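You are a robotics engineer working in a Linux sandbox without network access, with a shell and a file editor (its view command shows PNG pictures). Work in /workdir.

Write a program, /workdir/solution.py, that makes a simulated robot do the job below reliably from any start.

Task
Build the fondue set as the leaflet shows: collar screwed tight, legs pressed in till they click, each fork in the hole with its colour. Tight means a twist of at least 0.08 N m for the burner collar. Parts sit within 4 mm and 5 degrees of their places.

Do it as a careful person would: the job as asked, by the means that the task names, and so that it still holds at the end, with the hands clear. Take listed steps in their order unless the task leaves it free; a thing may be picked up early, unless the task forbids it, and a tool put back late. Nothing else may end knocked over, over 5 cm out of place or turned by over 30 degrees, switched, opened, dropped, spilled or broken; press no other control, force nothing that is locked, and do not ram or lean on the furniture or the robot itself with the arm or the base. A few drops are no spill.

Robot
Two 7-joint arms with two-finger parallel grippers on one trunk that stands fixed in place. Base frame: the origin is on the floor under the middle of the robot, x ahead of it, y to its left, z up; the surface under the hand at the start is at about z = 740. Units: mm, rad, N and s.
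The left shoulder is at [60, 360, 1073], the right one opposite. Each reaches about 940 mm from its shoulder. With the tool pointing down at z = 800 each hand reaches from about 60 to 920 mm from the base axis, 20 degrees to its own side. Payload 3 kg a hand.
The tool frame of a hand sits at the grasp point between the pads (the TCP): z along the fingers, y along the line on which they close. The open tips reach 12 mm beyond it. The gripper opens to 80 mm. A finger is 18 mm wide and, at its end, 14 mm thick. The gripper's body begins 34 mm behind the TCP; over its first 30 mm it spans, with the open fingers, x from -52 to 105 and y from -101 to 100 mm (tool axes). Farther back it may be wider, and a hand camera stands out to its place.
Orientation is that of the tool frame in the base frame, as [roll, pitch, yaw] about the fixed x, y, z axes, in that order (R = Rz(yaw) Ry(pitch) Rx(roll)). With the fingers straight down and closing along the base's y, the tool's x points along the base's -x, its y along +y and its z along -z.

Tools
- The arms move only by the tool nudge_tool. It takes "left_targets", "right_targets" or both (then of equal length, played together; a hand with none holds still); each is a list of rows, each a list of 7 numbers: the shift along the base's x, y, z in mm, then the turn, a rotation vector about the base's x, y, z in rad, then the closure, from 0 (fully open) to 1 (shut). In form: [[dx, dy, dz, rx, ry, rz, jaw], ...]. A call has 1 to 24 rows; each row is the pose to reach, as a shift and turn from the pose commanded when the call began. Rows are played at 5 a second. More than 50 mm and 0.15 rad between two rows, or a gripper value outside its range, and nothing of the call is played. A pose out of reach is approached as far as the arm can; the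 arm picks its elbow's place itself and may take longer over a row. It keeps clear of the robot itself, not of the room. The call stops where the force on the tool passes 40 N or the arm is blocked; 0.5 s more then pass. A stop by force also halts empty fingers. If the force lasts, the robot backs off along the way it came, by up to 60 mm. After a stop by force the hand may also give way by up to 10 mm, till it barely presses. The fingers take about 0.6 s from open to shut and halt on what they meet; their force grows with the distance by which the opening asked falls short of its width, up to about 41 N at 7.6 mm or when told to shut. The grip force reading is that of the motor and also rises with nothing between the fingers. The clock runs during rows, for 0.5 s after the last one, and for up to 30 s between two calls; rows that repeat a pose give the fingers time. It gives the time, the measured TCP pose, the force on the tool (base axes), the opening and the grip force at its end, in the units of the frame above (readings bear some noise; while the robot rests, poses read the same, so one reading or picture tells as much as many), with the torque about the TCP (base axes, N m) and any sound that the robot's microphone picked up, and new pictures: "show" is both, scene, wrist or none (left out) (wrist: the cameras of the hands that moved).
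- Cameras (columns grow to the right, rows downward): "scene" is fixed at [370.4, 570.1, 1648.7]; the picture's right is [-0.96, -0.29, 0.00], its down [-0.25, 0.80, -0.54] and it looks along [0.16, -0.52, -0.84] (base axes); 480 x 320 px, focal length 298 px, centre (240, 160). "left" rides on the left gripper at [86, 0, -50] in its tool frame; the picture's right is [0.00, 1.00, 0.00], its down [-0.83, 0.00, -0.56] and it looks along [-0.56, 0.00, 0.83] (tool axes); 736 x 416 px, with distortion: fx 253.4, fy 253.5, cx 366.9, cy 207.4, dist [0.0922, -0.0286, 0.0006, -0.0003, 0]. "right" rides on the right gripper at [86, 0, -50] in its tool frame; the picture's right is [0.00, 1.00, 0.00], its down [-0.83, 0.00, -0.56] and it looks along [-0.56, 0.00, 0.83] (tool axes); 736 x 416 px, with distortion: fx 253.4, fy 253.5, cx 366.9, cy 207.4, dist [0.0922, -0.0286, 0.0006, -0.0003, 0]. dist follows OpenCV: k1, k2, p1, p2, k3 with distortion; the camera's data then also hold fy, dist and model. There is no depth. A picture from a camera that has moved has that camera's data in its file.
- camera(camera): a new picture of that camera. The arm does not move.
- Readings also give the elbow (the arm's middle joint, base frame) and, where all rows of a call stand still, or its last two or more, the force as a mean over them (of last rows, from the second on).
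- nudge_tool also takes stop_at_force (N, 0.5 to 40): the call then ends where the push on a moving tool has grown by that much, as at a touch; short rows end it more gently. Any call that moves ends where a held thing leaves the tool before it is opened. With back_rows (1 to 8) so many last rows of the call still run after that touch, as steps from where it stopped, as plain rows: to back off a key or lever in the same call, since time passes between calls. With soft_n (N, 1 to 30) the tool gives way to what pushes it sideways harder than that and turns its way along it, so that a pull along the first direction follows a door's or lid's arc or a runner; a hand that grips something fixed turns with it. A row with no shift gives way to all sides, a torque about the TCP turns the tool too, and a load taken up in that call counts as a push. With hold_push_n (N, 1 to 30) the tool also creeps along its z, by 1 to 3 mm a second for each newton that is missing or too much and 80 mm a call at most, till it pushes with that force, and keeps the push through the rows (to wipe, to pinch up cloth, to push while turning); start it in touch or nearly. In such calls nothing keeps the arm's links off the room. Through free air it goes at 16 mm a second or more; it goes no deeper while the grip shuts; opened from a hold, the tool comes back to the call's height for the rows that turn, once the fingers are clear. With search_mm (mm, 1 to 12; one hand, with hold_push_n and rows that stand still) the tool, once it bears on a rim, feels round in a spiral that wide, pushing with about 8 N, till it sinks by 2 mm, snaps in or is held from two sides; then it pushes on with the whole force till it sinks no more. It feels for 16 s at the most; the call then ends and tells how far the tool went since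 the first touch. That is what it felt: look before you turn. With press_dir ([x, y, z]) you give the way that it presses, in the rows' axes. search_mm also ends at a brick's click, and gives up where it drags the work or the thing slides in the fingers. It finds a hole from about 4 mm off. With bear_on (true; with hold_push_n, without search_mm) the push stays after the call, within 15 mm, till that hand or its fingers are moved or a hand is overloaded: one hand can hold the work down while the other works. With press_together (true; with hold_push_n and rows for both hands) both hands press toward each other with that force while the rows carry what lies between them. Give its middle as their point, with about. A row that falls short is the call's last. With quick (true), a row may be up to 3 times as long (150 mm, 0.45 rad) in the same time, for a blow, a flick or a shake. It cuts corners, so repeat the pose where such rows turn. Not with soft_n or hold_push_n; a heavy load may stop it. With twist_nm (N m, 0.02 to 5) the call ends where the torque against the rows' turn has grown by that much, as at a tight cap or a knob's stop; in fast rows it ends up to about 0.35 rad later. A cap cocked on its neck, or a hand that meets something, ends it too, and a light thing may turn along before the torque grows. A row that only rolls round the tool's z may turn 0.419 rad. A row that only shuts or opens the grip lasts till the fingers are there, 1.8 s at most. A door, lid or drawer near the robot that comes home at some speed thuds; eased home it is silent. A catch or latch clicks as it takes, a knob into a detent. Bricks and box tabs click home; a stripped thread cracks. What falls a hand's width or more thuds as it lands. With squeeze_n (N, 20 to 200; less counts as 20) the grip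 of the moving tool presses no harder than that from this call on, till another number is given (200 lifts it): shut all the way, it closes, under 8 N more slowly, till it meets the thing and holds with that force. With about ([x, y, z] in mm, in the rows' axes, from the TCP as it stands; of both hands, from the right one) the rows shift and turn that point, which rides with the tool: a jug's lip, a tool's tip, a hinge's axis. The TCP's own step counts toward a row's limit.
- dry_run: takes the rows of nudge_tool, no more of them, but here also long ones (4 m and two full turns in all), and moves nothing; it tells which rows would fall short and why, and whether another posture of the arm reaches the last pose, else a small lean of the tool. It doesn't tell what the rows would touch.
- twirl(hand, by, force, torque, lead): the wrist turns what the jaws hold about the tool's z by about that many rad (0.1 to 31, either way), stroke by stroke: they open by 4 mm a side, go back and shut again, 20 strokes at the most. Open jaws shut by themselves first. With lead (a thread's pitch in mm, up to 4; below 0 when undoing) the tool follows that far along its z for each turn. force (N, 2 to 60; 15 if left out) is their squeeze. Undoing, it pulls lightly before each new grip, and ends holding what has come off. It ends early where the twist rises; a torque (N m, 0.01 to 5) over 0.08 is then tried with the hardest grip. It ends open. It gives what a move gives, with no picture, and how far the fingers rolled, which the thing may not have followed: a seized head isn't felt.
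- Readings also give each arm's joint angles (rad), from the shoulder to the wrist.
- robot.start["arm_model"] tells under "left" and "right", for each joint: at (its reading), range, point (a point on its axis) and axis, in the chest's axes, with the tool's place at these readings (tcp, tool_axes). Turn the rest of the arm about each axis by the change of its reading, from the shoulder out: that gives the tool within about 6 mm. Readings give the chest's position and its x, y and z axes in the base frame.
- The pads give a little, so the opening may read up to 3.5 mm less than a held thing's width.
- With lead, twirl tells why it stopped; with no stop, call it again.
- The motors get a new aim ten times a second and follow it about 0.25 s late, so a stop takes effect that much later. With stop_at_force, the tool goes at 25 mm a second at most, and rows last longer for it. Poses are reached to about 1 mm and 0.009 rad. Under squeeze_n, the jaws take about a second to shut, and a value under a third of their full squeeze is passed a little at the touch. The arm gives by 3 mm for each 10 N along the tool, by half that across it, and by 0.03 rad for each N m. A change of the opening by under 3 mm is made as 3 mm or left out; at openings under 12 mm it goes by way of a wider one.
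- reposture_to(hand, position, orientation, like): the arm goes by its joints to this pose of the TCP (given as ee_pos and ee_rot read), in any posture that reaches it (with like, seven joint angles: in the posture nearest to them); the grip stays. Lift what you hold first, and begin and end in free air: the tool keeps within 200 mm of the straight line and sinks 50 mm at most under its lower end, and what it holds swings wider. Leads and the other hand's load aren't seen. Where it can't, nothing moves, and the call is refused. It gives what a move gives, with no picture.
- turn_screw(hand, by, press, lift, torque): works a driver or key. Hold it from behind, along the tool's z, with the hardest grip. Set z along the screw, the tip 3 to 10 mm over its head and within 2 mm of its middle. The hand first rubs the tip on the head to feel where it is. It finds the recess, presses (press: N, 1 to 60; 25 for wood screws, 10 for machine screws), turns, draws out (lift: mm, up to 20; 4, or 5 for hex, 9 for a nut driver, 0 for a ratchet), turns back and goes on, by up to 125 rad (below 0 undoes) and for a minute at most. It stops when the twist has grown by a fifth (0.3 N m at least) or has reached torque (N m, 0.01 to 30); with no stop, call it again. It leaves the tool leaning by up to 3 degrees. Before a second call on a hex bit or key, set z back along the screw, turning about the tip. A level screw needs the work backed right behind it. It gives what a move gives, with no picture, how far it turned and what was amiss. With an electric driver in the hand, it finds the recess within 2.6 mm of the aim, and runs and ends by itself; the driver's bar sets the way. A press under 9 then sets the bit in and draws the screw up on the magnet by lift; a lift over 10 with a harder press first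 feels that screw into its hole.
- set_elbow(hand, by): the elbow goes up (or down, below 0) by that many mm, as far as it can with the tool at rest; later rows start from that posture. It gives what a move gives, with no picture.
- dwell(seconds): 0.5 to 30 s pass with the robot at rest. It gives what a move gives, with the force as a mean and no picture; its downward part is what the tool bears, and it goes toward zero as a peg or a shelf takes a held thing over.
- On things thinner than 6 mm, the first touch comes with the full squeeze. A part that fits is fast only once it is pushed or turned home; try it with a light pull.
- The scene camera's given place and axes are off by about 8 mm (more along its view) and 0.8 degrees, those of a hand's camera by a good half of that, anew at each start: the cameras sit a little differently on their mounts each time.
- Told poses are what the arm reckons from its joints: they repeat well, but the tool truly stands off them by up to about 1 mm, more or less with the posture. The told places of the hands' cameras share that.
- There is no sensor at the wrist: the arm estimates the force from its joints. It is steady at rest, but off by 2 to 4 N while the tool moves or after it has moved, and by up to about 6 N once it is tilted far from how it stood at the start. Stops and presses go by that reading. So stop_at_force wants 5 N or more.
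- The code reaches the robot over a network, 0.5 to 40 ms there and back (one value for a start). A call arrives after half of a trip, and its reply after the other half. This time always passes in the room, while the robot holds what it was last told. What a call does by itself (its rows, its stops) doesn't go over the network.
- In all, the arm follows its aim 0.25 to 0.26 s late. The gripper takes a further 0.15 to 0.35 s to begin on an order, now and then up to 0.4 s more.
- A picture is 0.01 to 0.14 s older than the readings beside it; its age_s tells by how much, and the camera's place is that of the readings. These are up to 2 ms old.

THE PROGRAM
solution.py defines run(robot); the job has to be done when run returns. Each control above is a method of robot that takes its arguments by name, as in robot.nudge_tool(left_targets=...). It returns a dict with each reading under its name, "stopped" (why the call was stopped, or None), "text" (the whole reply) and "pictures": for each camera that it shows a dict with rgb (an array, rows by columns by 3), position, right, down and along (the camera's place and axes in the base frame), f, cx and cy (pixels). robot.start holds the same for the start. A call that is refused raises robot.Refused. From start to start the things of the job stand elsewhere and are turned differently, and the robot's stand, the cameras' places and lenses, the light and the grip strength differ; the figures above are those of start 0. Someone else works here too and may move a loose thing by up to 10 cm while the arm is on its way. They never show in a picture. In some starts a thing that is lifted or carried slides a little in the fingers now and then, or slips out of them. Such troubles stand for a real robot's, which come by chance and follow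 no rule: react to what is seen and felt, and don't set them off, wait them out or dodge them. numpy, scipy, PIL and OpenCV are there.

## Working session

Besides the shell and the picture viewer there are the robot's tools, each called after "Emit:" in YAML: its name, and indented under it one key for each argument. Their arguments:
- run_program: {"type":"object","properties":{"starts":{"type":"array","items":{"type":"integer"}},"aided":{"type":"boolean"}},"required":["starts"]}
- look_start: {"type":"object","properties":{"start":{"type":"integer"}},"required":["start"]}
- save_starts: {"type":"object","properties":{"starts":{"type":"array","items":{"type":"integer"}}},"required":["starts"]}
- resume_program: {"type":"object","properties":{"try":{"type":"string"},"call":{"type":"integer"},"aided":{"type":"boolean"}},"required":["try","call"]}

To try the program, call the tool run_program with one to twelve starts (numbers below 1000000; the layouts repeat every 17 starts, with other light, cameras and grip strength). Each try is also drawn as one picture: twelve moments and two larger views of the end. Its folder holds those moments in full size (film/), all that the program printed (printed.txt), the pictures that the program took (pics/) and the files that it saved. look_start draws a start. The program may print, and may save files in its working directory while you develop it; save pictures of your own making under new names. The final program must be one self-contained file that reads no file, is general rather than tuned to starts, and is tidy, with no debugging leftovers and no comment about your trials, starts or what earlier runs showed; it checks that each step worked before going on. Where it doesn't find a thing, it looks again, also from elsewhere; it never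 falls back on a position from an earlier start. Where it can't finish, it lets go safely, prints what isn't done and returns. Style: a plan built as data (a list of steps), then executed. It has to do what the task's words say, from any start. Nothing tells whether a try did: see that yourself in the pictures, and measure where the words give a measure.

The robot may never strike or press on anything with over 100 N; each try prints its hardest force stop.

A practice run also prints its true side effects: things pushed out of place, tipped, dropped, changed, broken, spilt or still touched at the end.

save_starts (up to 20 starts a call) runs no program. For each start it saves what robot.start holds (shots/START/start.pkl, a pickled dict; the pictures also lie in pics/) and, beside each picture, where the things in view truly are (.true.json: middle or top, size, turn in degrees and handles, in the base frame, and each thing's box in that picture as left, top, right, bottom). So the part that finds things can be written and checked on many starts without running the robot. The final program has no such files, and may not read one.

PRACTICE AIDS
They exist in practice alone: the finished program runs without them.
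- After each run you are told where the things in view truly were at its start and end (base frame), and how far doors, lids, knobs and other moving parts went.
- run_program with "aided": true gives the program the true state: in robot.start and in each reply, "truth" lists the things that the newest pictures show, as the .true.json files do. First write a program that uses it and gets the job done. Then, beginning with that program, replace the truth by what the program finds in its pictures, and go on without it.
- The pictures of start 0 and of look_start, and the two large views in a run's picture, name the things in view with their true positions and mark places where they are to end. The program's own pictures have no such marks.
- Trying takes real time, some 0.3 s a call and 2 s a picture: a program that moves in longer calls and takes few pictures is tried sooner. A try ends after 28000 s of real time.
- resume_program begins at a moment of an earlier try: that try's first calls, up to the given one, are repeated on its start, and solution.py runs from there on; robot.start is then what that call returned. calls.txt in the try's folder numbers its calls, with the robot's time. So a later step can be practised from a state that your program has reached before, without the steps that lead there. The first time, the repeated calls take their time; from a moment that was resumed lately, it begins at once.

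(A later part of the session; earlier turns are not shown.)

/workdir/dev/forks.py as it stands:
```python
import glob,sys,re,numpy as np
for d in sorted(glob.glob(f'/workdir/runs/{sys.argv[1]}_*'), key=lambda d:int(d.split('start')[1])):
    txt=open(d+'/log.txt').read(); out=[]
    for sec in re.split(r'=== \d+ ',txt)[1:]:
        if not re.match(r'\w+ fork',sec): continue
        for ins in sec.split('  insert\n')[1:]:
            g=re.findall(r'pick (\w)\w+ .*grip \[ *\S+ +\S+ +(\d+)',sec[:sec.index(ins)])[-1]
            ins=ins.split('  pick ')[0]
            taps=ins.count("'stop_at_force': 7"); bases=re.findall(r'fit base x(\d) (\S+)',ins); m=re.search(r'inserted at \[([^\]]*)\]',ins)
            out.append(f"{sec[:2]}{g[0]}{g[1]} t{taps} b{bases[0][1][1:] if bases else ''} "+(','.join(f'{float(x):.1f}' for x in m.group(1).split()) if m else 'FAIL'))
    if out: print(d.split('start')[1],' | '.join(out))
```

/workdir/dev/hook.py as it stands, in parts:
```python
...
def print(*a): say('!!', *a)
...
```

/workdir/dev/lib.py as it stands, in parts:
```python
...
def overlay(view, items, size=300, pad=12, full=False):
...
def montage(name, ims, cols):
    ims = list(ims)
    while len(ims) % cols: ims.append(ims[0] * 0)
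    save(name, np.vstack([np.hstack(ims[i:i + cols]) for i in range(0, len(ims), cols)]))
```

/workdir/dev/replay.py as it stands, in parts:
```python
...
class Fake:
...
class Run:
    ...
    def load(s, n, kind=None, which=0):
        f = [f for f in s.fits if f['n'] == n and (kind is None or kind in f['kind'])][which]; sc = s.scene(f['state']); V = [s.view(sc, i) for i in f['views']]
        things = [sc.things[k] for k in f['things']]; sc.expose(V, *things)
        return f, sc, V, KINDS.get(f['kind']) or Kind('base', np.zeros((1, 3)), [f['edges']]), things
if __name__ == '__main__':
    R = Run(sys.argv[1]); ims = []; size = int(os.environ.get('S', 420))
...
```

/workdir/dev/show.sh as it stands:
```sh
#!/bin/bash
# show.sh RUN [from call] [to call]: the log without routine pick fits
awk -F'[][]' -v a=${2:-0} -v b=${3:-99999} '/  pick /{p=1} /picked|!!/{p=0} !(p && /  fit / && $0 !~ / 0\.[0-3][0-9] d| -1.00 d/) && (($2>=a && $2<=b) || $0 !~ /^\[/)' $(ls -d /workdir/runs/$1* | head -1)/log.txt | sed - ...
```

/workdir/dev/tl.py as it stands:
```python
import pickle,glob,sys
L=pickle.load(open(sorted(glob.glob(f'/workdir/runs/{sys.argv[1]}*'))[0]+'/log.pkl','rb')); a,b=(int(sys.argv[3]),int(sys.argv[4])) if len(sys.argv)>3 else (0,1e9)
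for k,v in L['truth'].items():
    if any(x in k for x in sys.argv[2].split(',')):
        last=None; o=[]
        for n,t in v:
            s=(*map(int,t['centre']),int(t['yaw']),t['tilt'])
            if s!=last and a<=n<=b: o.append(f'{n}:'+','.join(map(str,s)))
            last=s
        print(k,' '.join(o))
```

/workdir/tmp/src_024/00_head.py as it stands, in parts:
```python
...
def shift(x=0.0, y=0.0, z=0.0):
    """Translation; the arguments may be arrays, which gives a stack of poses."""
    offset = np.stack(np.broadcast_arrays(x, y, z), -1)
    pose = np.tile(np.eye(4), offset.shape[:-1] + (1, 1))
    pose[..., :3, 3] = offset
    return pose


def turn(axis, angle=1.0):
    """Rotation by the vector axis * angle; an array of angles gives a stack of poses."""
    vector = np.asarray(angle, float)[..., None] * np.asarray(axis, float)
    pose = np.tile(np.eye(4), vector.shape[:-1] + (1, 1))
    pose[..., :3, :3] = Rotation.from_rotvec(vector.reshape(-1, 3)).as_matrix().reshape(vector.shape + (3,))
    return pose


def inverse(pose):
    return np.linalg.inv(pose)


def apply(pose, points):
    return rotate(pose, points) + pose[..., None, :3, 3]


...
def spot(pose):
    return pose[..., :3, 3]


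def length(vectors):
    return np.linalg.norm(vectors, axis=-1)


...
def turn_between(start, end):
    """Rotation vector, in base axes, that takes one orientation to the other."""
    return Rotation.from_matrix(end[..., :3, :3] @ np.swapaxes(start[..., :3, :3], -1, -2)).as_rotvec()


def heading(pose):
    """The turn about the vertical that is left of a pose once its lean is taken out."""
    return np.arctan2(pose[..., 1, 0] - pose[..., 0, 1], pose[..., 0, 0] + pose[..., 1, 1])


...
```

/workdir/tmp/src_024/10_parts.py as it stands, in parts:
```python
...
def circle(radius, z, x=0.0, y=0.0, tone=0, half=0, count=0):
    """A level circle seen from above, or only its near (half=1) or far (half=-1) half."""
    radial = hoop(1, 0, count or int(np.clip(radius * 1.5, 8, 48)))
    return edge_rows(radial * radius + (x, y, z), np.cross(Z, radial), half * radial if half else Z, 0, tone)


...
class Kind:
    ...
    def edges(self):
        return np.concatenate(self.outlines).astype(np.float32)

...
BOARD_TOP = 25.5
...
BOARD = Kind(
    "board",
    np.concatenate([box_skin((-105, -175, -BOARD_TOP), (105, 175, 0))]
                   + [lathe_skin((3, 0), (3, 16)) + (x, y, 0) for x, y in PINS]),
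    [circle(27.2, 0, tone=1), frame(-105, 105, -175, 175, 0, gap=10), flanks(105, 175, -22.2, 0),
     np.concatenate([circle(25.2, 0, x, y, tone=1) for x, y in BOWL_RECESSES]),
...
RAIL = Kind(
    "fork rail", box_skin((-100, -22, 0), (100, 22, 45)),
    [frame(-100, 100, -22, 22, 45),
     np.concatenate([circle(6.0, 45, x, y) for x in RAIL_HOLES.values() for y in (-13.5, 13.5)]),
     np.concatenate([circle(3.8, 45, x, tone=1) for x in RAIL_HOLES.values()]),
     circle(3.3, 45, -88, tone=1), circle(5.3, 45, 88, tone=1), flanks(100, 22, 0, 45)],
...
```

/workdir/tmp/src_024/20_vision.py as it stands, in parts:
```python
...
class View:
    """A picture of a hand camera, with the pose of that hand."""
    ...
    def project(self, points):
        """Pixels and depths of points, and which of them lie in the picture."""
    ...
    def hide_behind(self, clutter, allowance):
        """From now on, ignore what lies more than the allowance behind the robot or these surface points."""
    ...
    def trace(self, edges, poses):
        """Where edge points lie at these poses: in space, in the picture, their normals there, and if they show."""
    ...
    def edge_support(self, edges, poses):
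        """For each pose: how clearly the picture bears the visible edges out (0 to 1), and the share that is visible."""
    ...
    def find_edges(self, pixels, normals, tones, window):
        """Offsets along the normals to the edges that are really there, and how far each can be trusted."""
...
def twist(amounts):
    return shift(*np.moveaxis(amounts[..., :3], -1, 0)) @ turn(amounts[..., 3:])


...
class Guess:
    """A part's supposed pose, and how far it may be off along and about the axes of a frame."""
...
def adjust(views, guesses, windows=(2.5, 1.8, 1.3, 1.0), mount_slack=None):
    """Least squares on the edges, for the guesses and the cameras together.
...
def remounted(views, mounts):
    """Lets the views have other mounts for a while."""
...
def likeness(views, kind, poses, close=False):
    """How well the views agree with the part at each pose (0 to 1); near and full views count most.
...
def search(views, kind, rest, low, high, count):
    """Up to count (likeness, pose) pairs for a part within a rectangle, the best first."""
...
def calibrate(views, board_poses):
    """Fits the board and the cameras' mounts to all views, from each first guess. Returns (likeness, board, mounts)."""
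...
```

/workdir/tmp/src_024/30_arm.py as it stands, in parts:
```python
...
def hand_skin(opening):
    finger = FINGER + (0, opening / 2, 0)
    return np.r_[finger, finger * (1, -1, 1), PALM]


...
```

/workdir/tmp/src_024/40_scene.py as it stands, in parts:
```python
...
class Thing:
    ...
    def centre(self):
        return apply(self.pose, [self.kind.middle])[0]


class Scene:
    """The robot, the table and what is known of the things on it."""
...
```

View /workdir/tmp/a.png

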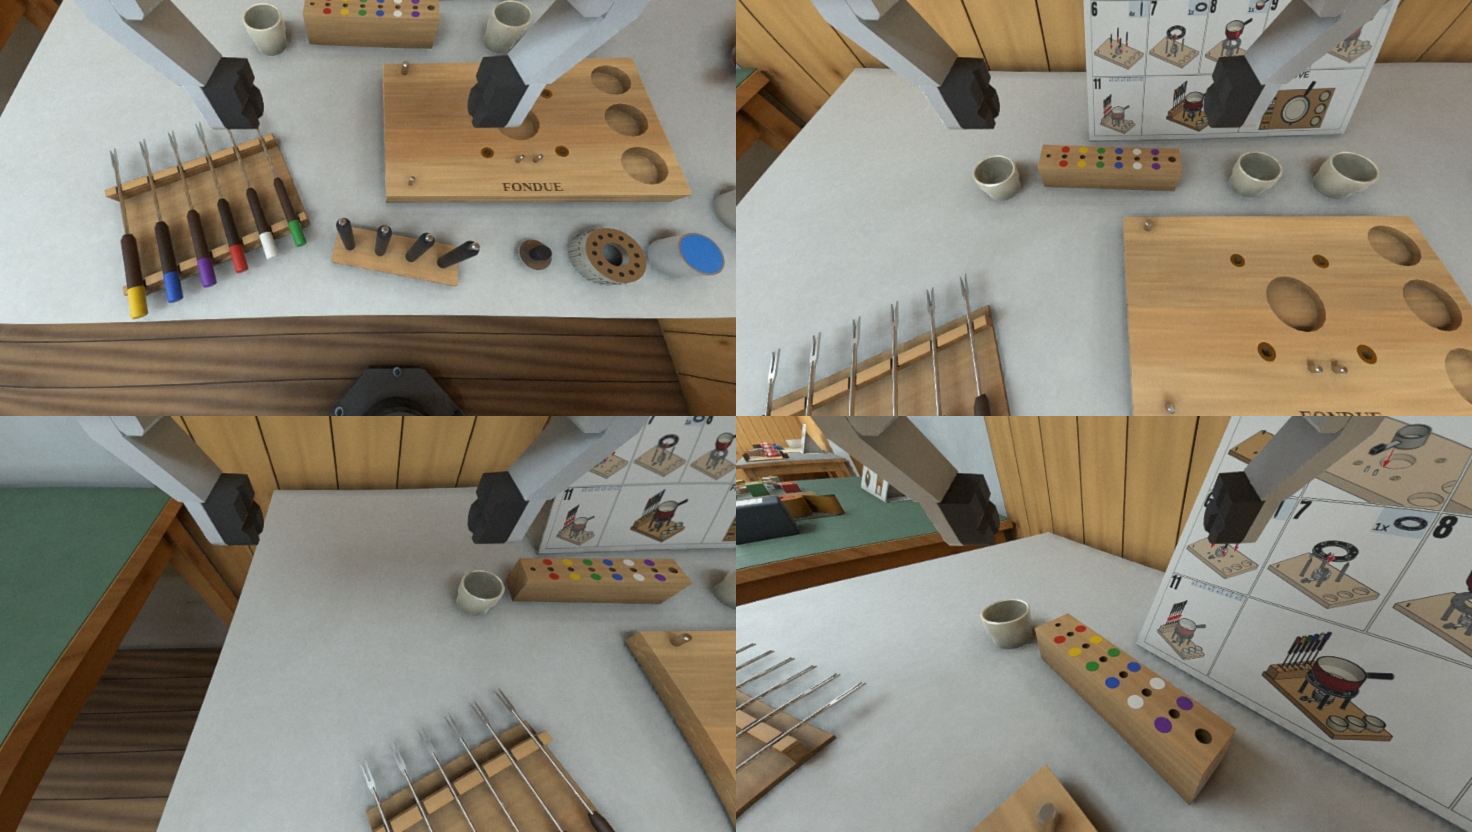

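```bash
cd /workdir; grep -h calibrated runs/02[34]_*/log.txt | cut -c1-150; cat runs/024_start21/pics/005_left.json; cat runs/024_start13/pics/005_left.json | head -c 600;  cat dev/t10.py
```

```text
[50]   calibrated 0.62 [559.97   9.93 765.43] -0.2267545517164047 [array([ 91.73,   1.44, -54.77]), array([ 77.53,   3.11, -36.8 ])]
[49]   calibrated 0.66 [556.84  44.95 765.69] 2.762788877166578 [array([ 87.11,  -3.21, -50.16]), array([ 88.24,  -5.97, -57.43])]
[48]   calibrated 0.62 [659.64 -94.13 765.93] 0.15287217219387805 [array([ 83.32,  -2.37, -44.52]), array([ 83.84,  -1.48, -50.15])]
[50]   calibrated 0.65 [622.43 -15.36 765.55] -1.0159799235648637 [array([ 89.7 ,  -6.85, -52.09]), array([ 88.23,  -4.57, -53.21])]
[52]   calibrated 0.66 [661.1    8.57 765.7 ] -0.3586088773614804 [array([ 91.65,  -1.61, -55.71]), array([ 84.01,  -0.22, -47.34])]
[46]   calibrated 0.65 [ 663.63 -198.75  766.05] -0.20465756951573988 [array([ 87.22,   3.24, -51.52]), array([ 83.3 ,   2.47, -42.89])]
[48]   calibrated 0.64 [ 655.93 -109.35  765.38] -0.35328875509287144 [array([ 90.31,  -3.79, -50.9 ]), array([ 83.58,   2.73, -51.72])]
[51]   calibrated 0.58 [651.5    9.61 765.82] -1.4776521787073007 [array([ 83.1 ,   3.81, -46.55]), array([ 89.37,  -4.88, -51.92])]
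[49]   calibrated 0.58 [662.91 -63.63 765.68] 3.355570419072352 [array([ 87.38,   2.48, -55.03]), array([ 81.46,   0.55, -51.28])]
[51]   calibrated 0.68 [666.53   6.95 765.71] -1.673499651268836 [array([ 84.9 ,   2.79, -56.67]), array([ 86.84,  -0.56, -52.13])]
[50]   calibrated 0.58 [ 662.53 -149.85  765.18] 0.2856375303989383 [array([ 85.94,  -7.12, -55.71]), array([ 84.56,  -2.72, -51.06])]
[51]   calibrated 0.58 [543.73  10.14 765.5 ] 0.10340844315475917 [array([ 86.62,   1.8 , -50.51]), array([ 87.77,   3.15, -61.43])]
[62]   calibrated 0.68 [670.63 -85.98 765.6 ] 2.896667561046801 [array([ 87.43,  -1.39, -46.35]), array([ 86.29,  -4.85, -51.44])]
[61]   calibrated 0.63 [631.7  -61.65 765.75] -2.385754035383843 [array([ 76.56,   0.61, -42.24]), array([ 87.74,  -5.89, -57.02])]
[62]   calibrated 0.69 [ 660.92 -133.66  766.37] 1.3407929282505469 [array([ 90.57,   2.04, -52.76]), array([ 88.51,  -1.94, -58.19])]
[63]   calibrated 0.67 [ 641.14 -101.85  765.09] -0.2381758595514459 [array([ 82.8 ,   0.25, -40.56]), array([ 89.37,   4.82, -60.47])]
[61]   calibrated 0.66 [ 655.55 -108.61  766.3 ] 0.9504367878467367 [array([ 82.29,  -2.46, -47.15]), array([ 84.35,  -3.01, -52.37])]
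[66]   calibrated 0.66 [557.63  44.69 765.37] 1.9878683876226553 [array([ 87.  ,   5.57, -51.93]), array([ 88.7 ,   0.3 , -53.88])]
{"position": [430.0, 90.5, 1054.7], "right": [0.0015, 1.0, -0.0027], "down": [0.9398, -0.0005, 0.3417], "along": [0.3417, -0.003, -0.9398], "f": 253.4, "cx": 366.9, "cy": 207.4, "fy": 253.5, "dist": [0.0922, -0.0286, 0.0006, -0.0003, 0], "model": "radial", "age_s": 0.032}from lib import *
for s in map(int,sys.argv[1:]):
    V,T=dataset(s,False); W=V[:8]; C=[v for v in V if v.tag=='cal']; B=[truth_pose(t) for t in T if t['name']=='fondue board'][0][1]
    t=time.time(); lo,hi=table_outline(W,740)
    F=search(W,BOARD,shift(z=740+BOARD_TOP),lo,hi,2)
    m,p,M=calibrate(C,[F[0][1],F[0][1]@turn(Z,np.pi)])
    e=[(spot(inverse(NOM@twist(np.r_[c[:3],c[3:]/100]))@M[h])) for h,c in(('left',CALS[s][4:10]),('right',CALS[s][10:16]))]
    print(s,[(round(float(a),2),(spot(q)-spot(B))[:2].round().tolist(),round(heading(q)-heading(B),2).item()) for a,q in F],round(m,2),spot(p)-spot(B),*e,f'{time.time()-t:.0f}s',flush=True)cat: runs/024_start13/pics/005_left.json: No such file or directory
```

```bash
cd /workdir/dev; cat >> replay.py <<'EOF'
def pic_view(R, n, mounts=None):
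    f = R.pics[n]; P = json.load(open(f[:-3] + 'json')); P['rgb'] = cv2.imread(f)[..., ::-1]; hand = 'left' if 'left' in f else 'right'
    sc = Scene(Fake()); arm = sc.arms[hand == 'right']
    cam = shift(*P['position']); cam[:3, :3] = Rotation.from_matrix(np.transpose([P[k] for k in ('right', 'down', 'along')])).as_matrix()
    tool = cam @ inverse(arm.mount); v = View(P, tool, mounts[hand] if mounts else arm.mount, hand, apply(tool, hand_skin(80)[length(hand_skin(80) - spot(arm.mount)) > 45])); v.hide_behind(np.zeros((0, 3)), 10); v.n = n; v.age = P['age_s']
    return v
EOF
python3 - <<'EOF'
s=open('replay.py').read(); i=s.index("if __name__"); j=s.index("def pic_view")
open('replay.py','w').write(s[:i]+s[j:]+s[i:j])
EOF
cat > t31.py <<'EOF'
from replay import *
R = Run('024_start21'); N = sorted(R.pics); print(N)
V = [pic_view(R, n) for n in N]; C = V[8:16]
m, pose, M = calibrate(C, [shift(655.5, -108.6, 765.5)]); print(m, spot(pose), np.degrees(heading(pose)), [spot(x) for x in M.values()])
for v in V: v.mount = M[v.hand]
for v in V[:25]:
    g = Guess(BOARD, pose, (.01,) * 3 + (1e-5,) * 3); v.slack = np.array((5, 5, 5, .02, .02, .02)); a = likeness([v], BOARD, pose)
    mm = adjust([v], [g], (5, 3, 2, 1.3, 1))[0]; d = inverse(v.mount) @ mm
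    with remounted([v], [mm]): b = likeness([v], BOARD, pose)
    print(v.n, v.hand, v.age, f'{v.edge_support(BOARD.edges, pose)[1]:.2f} {a:.2f} {b:.2f}', spot(d), np.degrees(turn_between(np.eye(4), d)))
    v.slack = np.array((0.4, 0.4, 0.4, 0.001, 0.001, 0.001))
for k in (8, 17):
    W = V[:8] + V[16:k]
    F = search(W, RAIL, shift(z=spot(pose)[2] - BOARD_TOP), np.array([400, -600]), np.array([1000, 600]), 2); p = F[0][1]
    print(F[0][0], spot(p), [round(float(likeness([v], RAIL, p)), 2) for v in W])
montage('a', [overlay(v, [(RAIL, p)], 420) for v in (V[0], V[1], V[2], V[16])], 4)
EOF
python3 t31.py
```

```text
[4, 6, 8, 10, 17, 19, 21, 23, 26, 30, 34, 37, 48, 53, 56, 61, 64, 67, 69, 71, 73, 81, 84, 86, 88, 98, 100, 102, 104, 114, 116, 118, 120]
0.6704242085478549 [ 656.06 -109.26  767.33] 0.7148525630599182 [array([ 82.31,  -2.22, -47.22]), array([ 84.02,  -3.13, -52.78])]
4 left 0.032 0.61 0.41 0.63 [-0.28 -2.59  0.16] [ 0.04 -0.37 -0.11]
6 left 0.053 0.55 0.47 0.70 [ 2.33 -2.88 -0.92] [-0.07 -0.09 -0.05]
8 left 0.049 0.10 0.06 0.10 [-0.68 -1.56 -0.15] [ 1.13 -0.01 -0.12]
10 left 0.053 0.23 0.06 0.16 [-5.66  3.5   7.47] [ 0.53 -0.52  0.22]
17 right 0.034 0.71 0.69 0.77 [-1.11  1.55 -0.03] [ 0.17 -0.19 -0.06]
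19 right 0.031 0.60 0.67 0.77 [1.52 0.38 0.18] [-0.07  0.03  0.08]
21 right 0.031 0.40 0.19 0.46 [2.83 4.79 1.96] [-0.16 -0.23  0.13]
23 right 0.029 0.58 0.25 0.66 [-0.33  6.22  2.47] [ 0.01 -0.23 -0.01]
26 right 0.025 0.78 0.53 0.54 [-1.85  0.47  0.12] [0.11 0.39 0.37]
30 right 0.028 0.67 0.64 0.65 [-0.86  0.21  0.23] [-0.09  0.16  0.12]
34 right 0.033 0.65 0.83 0.83 [ 1.03  0.44 -0.17] [ 0.12 -0.2  -0.07]
37 right 0.05 0.65 0.67 0.65 [ 0.3  -0.2  -0.34] [-0.01 -0.07 -0.05]
48 left 0.05 0.78 0.53 0.54 [-1.54 -0.43  0.6 ] [-0.13  0.25  0.26]
53 left 0.044 0.60 0.68 0.68 [-0.02 -0.04  0.05] [-0.    0.05  0.02]
56 left 0.048 0.57 0.77 0.74 [ 0.97 -0.14  0.04] [-0.04 -0.22 -0.13]
61 left 0.025 0.66 0.75 0.75 [-0.26 -0.33  0.15] [-0.03  0.   -0.01]
64 left 0.049 0.02 0.00 0.01 [ 1.31 -1.23 -0.95] [0.27 0.18 0.14]
67 left 0.036 0.65 0.57 0.70 [ 0.15 -1.44 -0.24] [ 0.01 -0.29 -0.1 ]
69 left 0.033 0.55 0.58 0.72 [ 2.87 -1.52 -0.84] [-0.07 -0.07 -0.03]
71 left 0.033 0.11 0.05 0.11 [ 0.61 -3.02 -1.08] [0.39 0.09 0.23]
73 left 0.054 0.29 0.14 0.26 [-0.97  3.52  6.02] [ 0.63 -0.68  0.38]
81 right 0.047 0.67 0.64 0.81 [-0.24  2.42  0.54] [ 0.09 -0.18 -0.04]
84 right 0.049 0.55 0.52 0.68 [2.26 0.96 0.8 ] [-0.13 -0.01  0.07]
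86 right 0.026 0.20 0.10 0.22 [2.96 3.47 2.03] [-0.24 -0.25  0.42]
88 right 0.056 0.44 0.20 0.54 [0.94 6.86 1.24] [-0.03 -0.39  0.02]
0.40450730549748537 [847.15  84.89 741.92] [0.35, 0.59, 0.07, 0.01, 0.06, 0.5, 0.02, 0.04]
0.4448282165639793 [848.77  83.12 741.65] [0.21, 0.63, 0.14, 0.01, 0.02, 0.25, 0.02, 0.03, 0.56]
```

View /workdir/tmp/a.png

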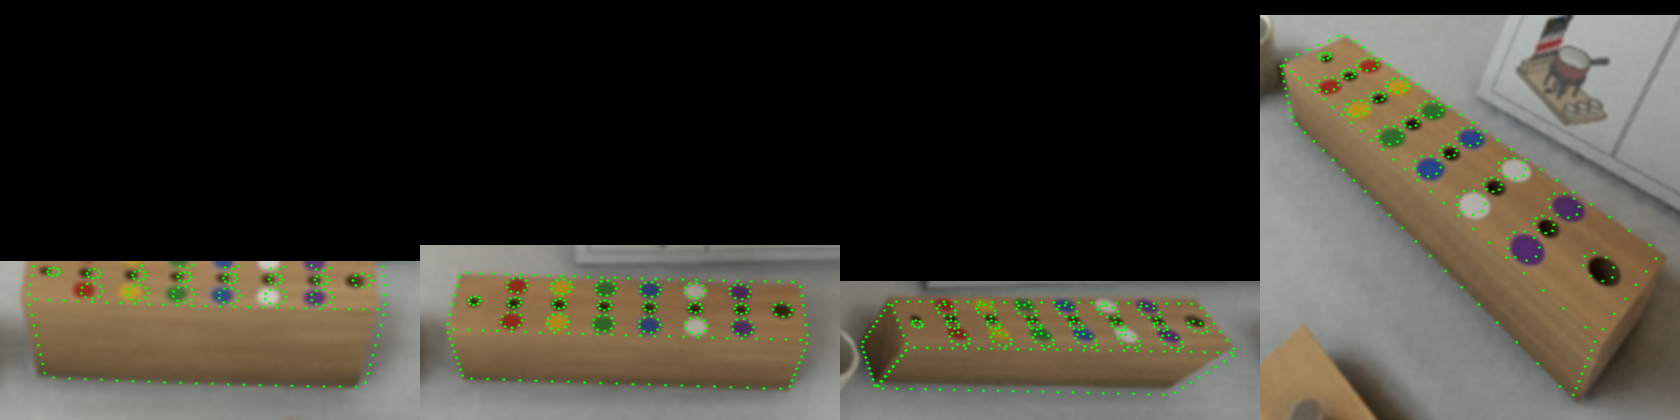

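```bash
cd /workdir/dev; for r in 023_start1 023_start5 024_start13 024_start21 024_start27; do f=$(ls ../runs/$r/pics/*right.json | sed -n 3p); python3 -c "
import json;P=json.load(open('$f'));print('$r',P['f'],P['fy'],P['cx'],P['cy'],P['dist'])"; done
cat > t32.py <<'EOF'
from replay import *
from scipy.optimize import least_squares
def bundle(V, pose, free, kinds):
    base = {v: (v.mount, v.focal.copy(), v.centre.copy(), list(v.lens)) for v in V}
    def put(x):
        for v in V:
            e = x[6:].reshape(2, -1)[int(v.hand == 'right')]; m, f, c, l = base[v]
            v.mount = m @ twist(np.r_[e[:3], e[3:6] / 100]); v.focal = f * (1 + e[6] / 100); v.centre = c + e[7:9]; v.lens = [l[0] + e[9] / 100] + l[1:]
        return pose @ twist(np.r_[x[:3], x[3:6] / 100])
    x = np.zeros(26); slack = np.r_[20, 20, 10, .1, .1, 5, np.tile(np.r_[8, 8, 15, 2, 2, 2, free], 2)]
    for w in (6, 5, 4, 3, 2, 1.5, 1.2):
        P = put(x); obs = []
        for v in V:
            pts, px, nm, seen = v.trace(BOARD.edges, P); o, t = v.find_edges(px[seen], nm[seen], BOARD.edges[seen, 10], w) if seen.any() else (np.zeros(0), np.zeros(0))
            obs.append((apply(inverse(P), pts[seen]), px[seen] + o[:, None] * nm[seen], nm[seen], np.sqrt(t / (1 + (o / (.35 * w)) ** 2))))
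        def res(x):
            P = put(x); return np.concatenate([((v.project(apply(P, p))[0] - u) * n).sum(1) * t for v, (p, u, n, t) in zip(V, obs)] + [x / slack])
        r = least_squares(res, x, max_nfev=4); x = r.x
    P = put(x); print(' board', spot(P), '%.2f' % np.degrees(heading(P)), 'cost %.0f' % r.cost, 'like', np.array([likeness([v], BOARD, P) for v in V])); print('  ', x[6:16], '\n  ', x[16:])
    put(np.zeros(26))
for name in sys.argv[1:]:
    R = Run(name); N = sorted(R.pics)[:16]; V = [pic_view(R, n) for n in N]; print(name)
    l = [l for l in open(R.dir + '/log.txt') if 'calibrated' in l][0]; import re; w = [float(a) for a in re.findall(r'-?\d+\.\d*', l)]
    m, pose, M = calibrate(V[8:], [shift(*w[1:4]) @ turn(Z, np.radians(w[4]))])
    for v in V: v.mount = M[v.hand]
    for free in ((1e-3,) * 4, (3, 5, 5, 2)): bundle(V, pose, free, None)
EOF
python3 t32.py 024_start21 024_start27 023_start5
```

```text
023_start1 253.4 253.5 366.9 207.4 [0.0922, -0.0286, 0.0006, -0.0003, 0]
023_start5 253.4 253.5 366.9 207.4 [0.0922, -0.0286, 0.0006, -0.0003, 0]
024_start13 253.4 253.5 366.9 207.4 [0.0922, -0.0286, 0.0006, -0.0003, 0]
024_start21 253.4 253.5 366.9 207.4 [0.0922, -0.0286, 0.0006, -0.0003, 0]
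024_start27 253.4 253.5 366.9 207.4 [0.0922, -0.0286, 0.0006, -0.0003, 0]
024_start21
 board [ 656.2  -109.72  766.91] -0.24 cost 137 like [0.62 0.7  0.1  0.2  0.77 0.77 0.46 0.66 0.54 0.59 0.83 0.66 0.53 0.65 0.74 0.72]
   [ 2.21  0.48  0.41  0.04 -0.79  1.42  0.   -0.    0.   -0.  ] 
   [ 2.23 -0.2   0.34  0.16 -0.86  1.58 -0.    0.    0.    0.  ]
 board [ 656.41 -109.84  766.83] -0.25 cost 127 like [0.61 0.7  0.1  0.2  0.77 0.77 0.46 0.66 0.54 0.6  0.83 0.67 0.53 0.64 0.74 0.72]
   [ 1.82  0.99 -2.64 -0.45 -1.11  1.45  1.33 -1.34  1.6   0.02] 
   [ 2.09  0.31  1.45  0.25 -0.83  1.6  -0.48  0.11  0.16  0.13]
024_start27
 board [557.85  44.56 766.27] 2.43 cost 92 like [0.74 0.43 0.13 0.45 0.74 0.45 0.   0.19 0.49 0.71 0.78 0.77 0.47 0.64 0.68 0.72]
   [-0.18 -0.22 -0.09 -0.11  0.04 -0.11  0.    0.    0.    0.  ] 
   [-0.11  0.05 -0.09 -0.01  0.04 -0.07  0.   -0.   -0.   -0.  ]
 board [557.85  44.57 766.21] 2.43 cost 89 like [0.74 0.43 0.13 0.45 0.74 0.45 0.   0.19 0.49 0.71 0.78 0.77 0.47 0.64 0.68 0.72]
   [ 0.35  0.07 -0.53 -0.19 -0.   -0.13  0.11  0.41  0.53  0.11] 
   [-0.14 -0.21  0.34  0.07 -0.11 -0.08 -0.07 -0.47 -0.48 -0.18]
023_start5
 board [651.57   9.49 766.35] -1.63 cost 130 like [0.62 0.72 0.24 0.42 0.6  0.63 0.12 0.42 0.44 0.58 0.66 0.67 0.39 0.54 0.65 0.64]
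   [ 2.11  0.43  0.22 -0.04 -0.74  1.03  0.   -0.    0.   -0.  ] 
   [ 2.48  0.11  0.06  0.09 -0.87  1.14 -0.    0.   -0.   -0.  ]
 board [651.59   9.46 766.3 ] -1.65 cost 126 like [0.62 0.73 0.24 0.42 0.6  0.63 0.12 0.42 0.44 0.58 0.66 0.67 0.39 0.53 0.65 0.67]
   [ 2.05  0.27 -1.93 -0.33 -0.86  1.06  0.91 -0.36  0.55 -0.04] 
   [ 2.69  0.06  1.74  0.31 -0.94  1.15 -0.68  0.06 -0.58  0.02]
```

```bash
cd /workdir; dev/show.sh 024_start27 530 592 | cut -c1-170 | grep -v "stopped in row" | head -40; echo ...;  dev/show.sh 024_start27 760 900 | cut -c1-170 | grep -v "stopped in row\|fit board" | tail -32; python3 dev/forks.py 024; python3 dev/tl.py 024_start27 purple,rail 540 900 | cut -c1-1500
```

```text
[531] fit purple fork x2 0.46 d [0.49 0.47 -0.26] [-0.3 0.5 -0.5]
[531] fit purple fork x2 0.46 d [0.52 0.55 -0.22] [-0.3 0.5 -0.5]
[531] fit board x1 -1.00 d [0. 0. 0.] [0. 0. 0.]
[531] fit base x2 0.58 d [-0.74 1.71 0.2 ] [0. 0.1 -0.1]
[534] fit purple fork x2 0.46 d [-0.37 0.11 0.18] [-0.3 -0.2 -1. ]
[534] fit purple fork x2 0.45 d [0.83 0.16 -0.72] [-0.3 1. -1. ]
[534] fit board x1 -1.00 d [0. 0. 0.] [0. 0. 0.]
[534] fit base x2 0.56 d [-0.85 1.32 0.2 ] [-0. 0.1 -0. ]
[537] fit purple fork x2 0.45 d [0.63 0.01 -0.57] [0.1 -0.2 0.2]
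[537] fit purple fork x2 0.45 d [0.63 0.01 -0.57] [0.1 -0.2 0.2]
[537] fit board x1 -1.00 d [0. 0. 0.] [0. 0. 0.]
[537] fit base x2 0.56 d [-1.12 1.36 0.21] [-0. 0.1 -0. ]
[563] fit purple fork x3 0.48 d [-0.93 -0.01 0.15] [-0.1 -1.1 -0.6]
[563] fit purple fork x3 0.47 d [-0.93 0.09 0.17] [-0.2 0. -0.6]
[563] fit board x1 -1.00 d [0. 0. 0.] [0. 0. 0.]
[563] fit base x3 0.56 d [-1.09 1.15 0.41] [0. 0.2 -0.1]
[568] fit purple fork x3 0.42 d [0.76 -0.16 -0.16] [0.1 -0.2 -0. ]
[568] fit purple fork x3 0.43 d [0.69 -0. -0.24] [0. -0.2 -0. ]
[568] fit board x1 -1.00 d [0. 0. 0.] [0. 0. 0.]
[568] fit base x3 0.56 d [-0.86 1.15 0.36] [0. 0.1 -0.2]
...
[830] fit yellow fork x1 -1.00 d [0. 0. 0.] [0. 0. 0.]
[830] fit green fork x1 0.58 d [-0.03 -0.32 0.1 ] [0. 0.1 0.4]
[830] fit blue fork x1 -1.00 d [0. 0. 0.] [0. 0. 0.]
[830] fit white fork x1 0.46 d [-0.03 -0.32 0.07] [-0. -0. -0.1]
[830] insert
[841] fit purple fork x2 0.45 d [0.29 0.37 0.22] [-0. -0. 0.2]
[841] fit purple fork x2 0.46 d [0.28 0.37 0.17] [-0. -1.1 0.2]
[841] fit base x2 0.57 d [-1.03 1.51 0.19] [-0. 0.1 0. ]
[844] fit purple fork x2 0.39 d [0.8 0.18 -0.62] [-0.1 -0.1 -0.1]
[844] fit purple fork x2 0.40 d [0.5 0.18 0.32] [-0.1 0.9 -0.1]
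[844] fit base x2 0.55 d [-0.98 1.14 0.19] [-0. 0.1 -0. ]
[851] inserted at [0.3 -1.35 2.85] F [-0.5 0.4 1.1]
[860] fit purple fork x2 0.65 d [0.03 -0.97 1.11] [2.5 -0.1 -0. ]
[860] === 15 white fork t=1466 real=2222
[860] pick left [548. 347. 760.] cost 5.3 grip [10. 0. 200.] z [-0.96 0. -0.28] q [0.2 -0.03 -0.12 2.89 0.36 0. -0.38]
[872] picked: op 10.8 F [0.2 1.1 1. ] M [0.17 0.05 0.06]
[874] fit leg block x1 -1.00 d [0. 0. 0.] [0. 0. 0.]
[874] fit red fork x1 0.59 d [-0.74 0.54 -0.02] [-0. -0. -0.1]
[874] fit yellow fork x1 0.74 d [-0. -0.12 0.24] [-0. -0.1 0.5]
[874] fit green fork x1 0.50 d [-0.85 0.96 -0.2 ] [-0. -0.1 -0.1]
[874] fit blue fork x1 0.70 d [-0.71 0.48 0.05] [-0. -0. -0.]
[874] set down at [725. 175. 747.]
[883] pick left [725. 175. 747.] cost 1.7 grip [10. 0. 200.] z [-0.96 0. -0.28] q [0.06 0.64 0.03 1.74 0.37 0.78 -1.75]
[886] fit red fork x1 -1.00 d [0. 0. 0.] [0. 0. 0.]
[886] fit yellow fork x1 -1.00 d [0. 0. 0.] [0. 0. 0.]
[886] fit blue fork x1 -1.00 d [0. 0. 0.] [0. 0. 0.]
[892] picked: op 10.4 F [0.4 0.4 1.2] M [0.16 -0.06 -0.04]
[894] fit red fork x1 -1.00 d [0. 0. 0.] [0. 0. 0.]
[894] fit yellow fork x1 -1.00 d [0. 0. 0.] [0. 0. 0.]
[894] fit green fork x1 0.55 d [-0.01 -0.15 0.03] [0. 0. -0.]
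[894] fit blue fork x1 -1.00 d [0. 0. 0.] [0. 0. 0.]
[894] insert
13 pul200 t1 b.62 -0.5,-0.7,1.1 | whl200 t2 b.60 -0.2,1.5,0.8 | bll200 t1 b.64 1.7,0.3,1.7 | grl204 t1 b.46 -0.5,1.4,0.6 | yel138 t1 b.46 0.3,0.2,0.2 | rel138 t1 b.42 -0.2,0.5,0.8 | rer64 t1 b.53 -0.6,-0.7,1.2
16 pul200 t1 b.56 -1.7,-0.7,0.5 | whl200 t1 b.53 -0.1,0.3,0.0 | bll200 t1 b.53 -1.1,-1.2,1.2 | grl204 t3 b.68 -0.2,-1.8,0.3 | yel153 t1 b.67 -0.6,-0.3,2.0 | rel153 t1 b.47 -0.7,0.1,1.5
27 pul200 t34 b.58 FAIL | pul200 t34 b.56 FAIL | pul200 t1 b.57 0.3,-1.4,2.9 | whl200 t9 b.53 -1.4,-0.9,0.2 | bll200 t1 b.53 0.0,0.1,2.6 | grl204 t4 b.60 -0.6,-1.0,1.4 | yel153 t2 b.56 -0.2,0.9,1.5 | rel138 t0 b FAIL | rel138 t1 b.52 -0.1,1.4,1.7
fork rail 
purple dipping fork 540:614,197,922,130,2 541:615,196,920,130,1 542:614,196,919,130,1 543:614,196,922,130,1 544:614,198,920,131,2 545:614,198,919,131,2 546:614,197,922,131,2 547:613,197,919,131,2 548:612,196,919,131,2 549:612,196,922,131,2 550:613,196,919,131,2 551:612,196,918,131,2 552:612,196,922,131,2 553:612,196,918,131,2 554:612,196,918,130,2 555:612,196,922,130,2 557:612,196,923,130,2 564:613,197,923,131,3 567:613,198,923,131,2 569:613,197,921,131,2 570:613,197,918,130,2 571:613,197,922,130,2 572:614,199,921,130,3 573:614,199,918,130,3 574:614,199,922,130,3 575:613,198,921,131,3 576:613,198,918,131,3 577:613,198,922,131,2 578:612,198,921,130,3 579:612,198,918,130,3 580:612,198,922,130,3 581:611,197,920,130,3 582:610,197,918,130,3 583:610,197,922,130,3 584:612,196,921,130,3 585:612,196,918,130,3 586:613,196,922,130,3 587:612,198,921,130,3 588:612,197,918,130,3 589:612,197,922,130,3 590:612,198,920,130,3 591:612,198,918,130,3 592:613,199,923,130,3 593:610,199,920,130,4 594:609,199,918,130,4 595:609,199,922,130,4 596:609,198,921,130,3 597:609,198,918,130,3 598:609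,198,922,130,3 599:609,197,921,130,3 600:609,196,918,130,3 601:609,196,922,130,3 602:608,196,921,130,4 603:608,195,918,130,4 604:607,195,922,130,4 605:609,195,921,130,4 606:609,195,918,130,4 607:609,195,922,130,4 608:610,195,921,130,4 609:610,195,918,130,4 610:610,195,922,130,4 612:610,196,922,130,4 616:612,200,923,130,3 622:612,200,922,130,3 623:612,199,918,130,3 624:612,200,923,130,3 625:613,200,922,130,3 626:61
```

```bash
cd /workdir/dev; cat > t33.py <<'EOF'
from replay import *
R = Run(sys.argv[1]); ims = []
for n in map(int, sys.argv[2:]):
    f, sc, V, kind, th = R.load(n, 'fork', 0); fb = R.load(n, 'base', 0)
    for v in V:
        tip = spot(f['best']); c = v.project(np.array([tip + (0, 0, 5)]))[0][0]; r = 36
        lo = np.clip(c - r, 0, v.size - 2 * r).astype(int); k = 5.5
        im = np.clip(cv2.resize(v.image[lo[1]:lo[1] + 2 * r, lo[0]:lo[0] + 2 * r], None, fx=k, fy=k, interpolation=cv2.INTER_CUBIC) * 1.3, 0, 255).astype(np.uint8)
        for K, P, col in ((kind, f['best'], (0, 255, 0)), (fb[3], fb[0]['best'], (255, 0, 255))):
            v.hide_behind(np.zeros((0, 3)), 10); _, u, _, seen = v.trace(K.edges, P)
            for q in (u[seen] - lo + .5) * k - .5: cv2.circle(im, tuple(int(x) for x in q * 16), 14, col, -1, cv2.LINE_AA, 4)
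        ims.append(im[::-1, ::-1])
montage('a', ims, 3)
EOF
python3 t33.py 024_start27 621 679
```

```text
(no output)
```

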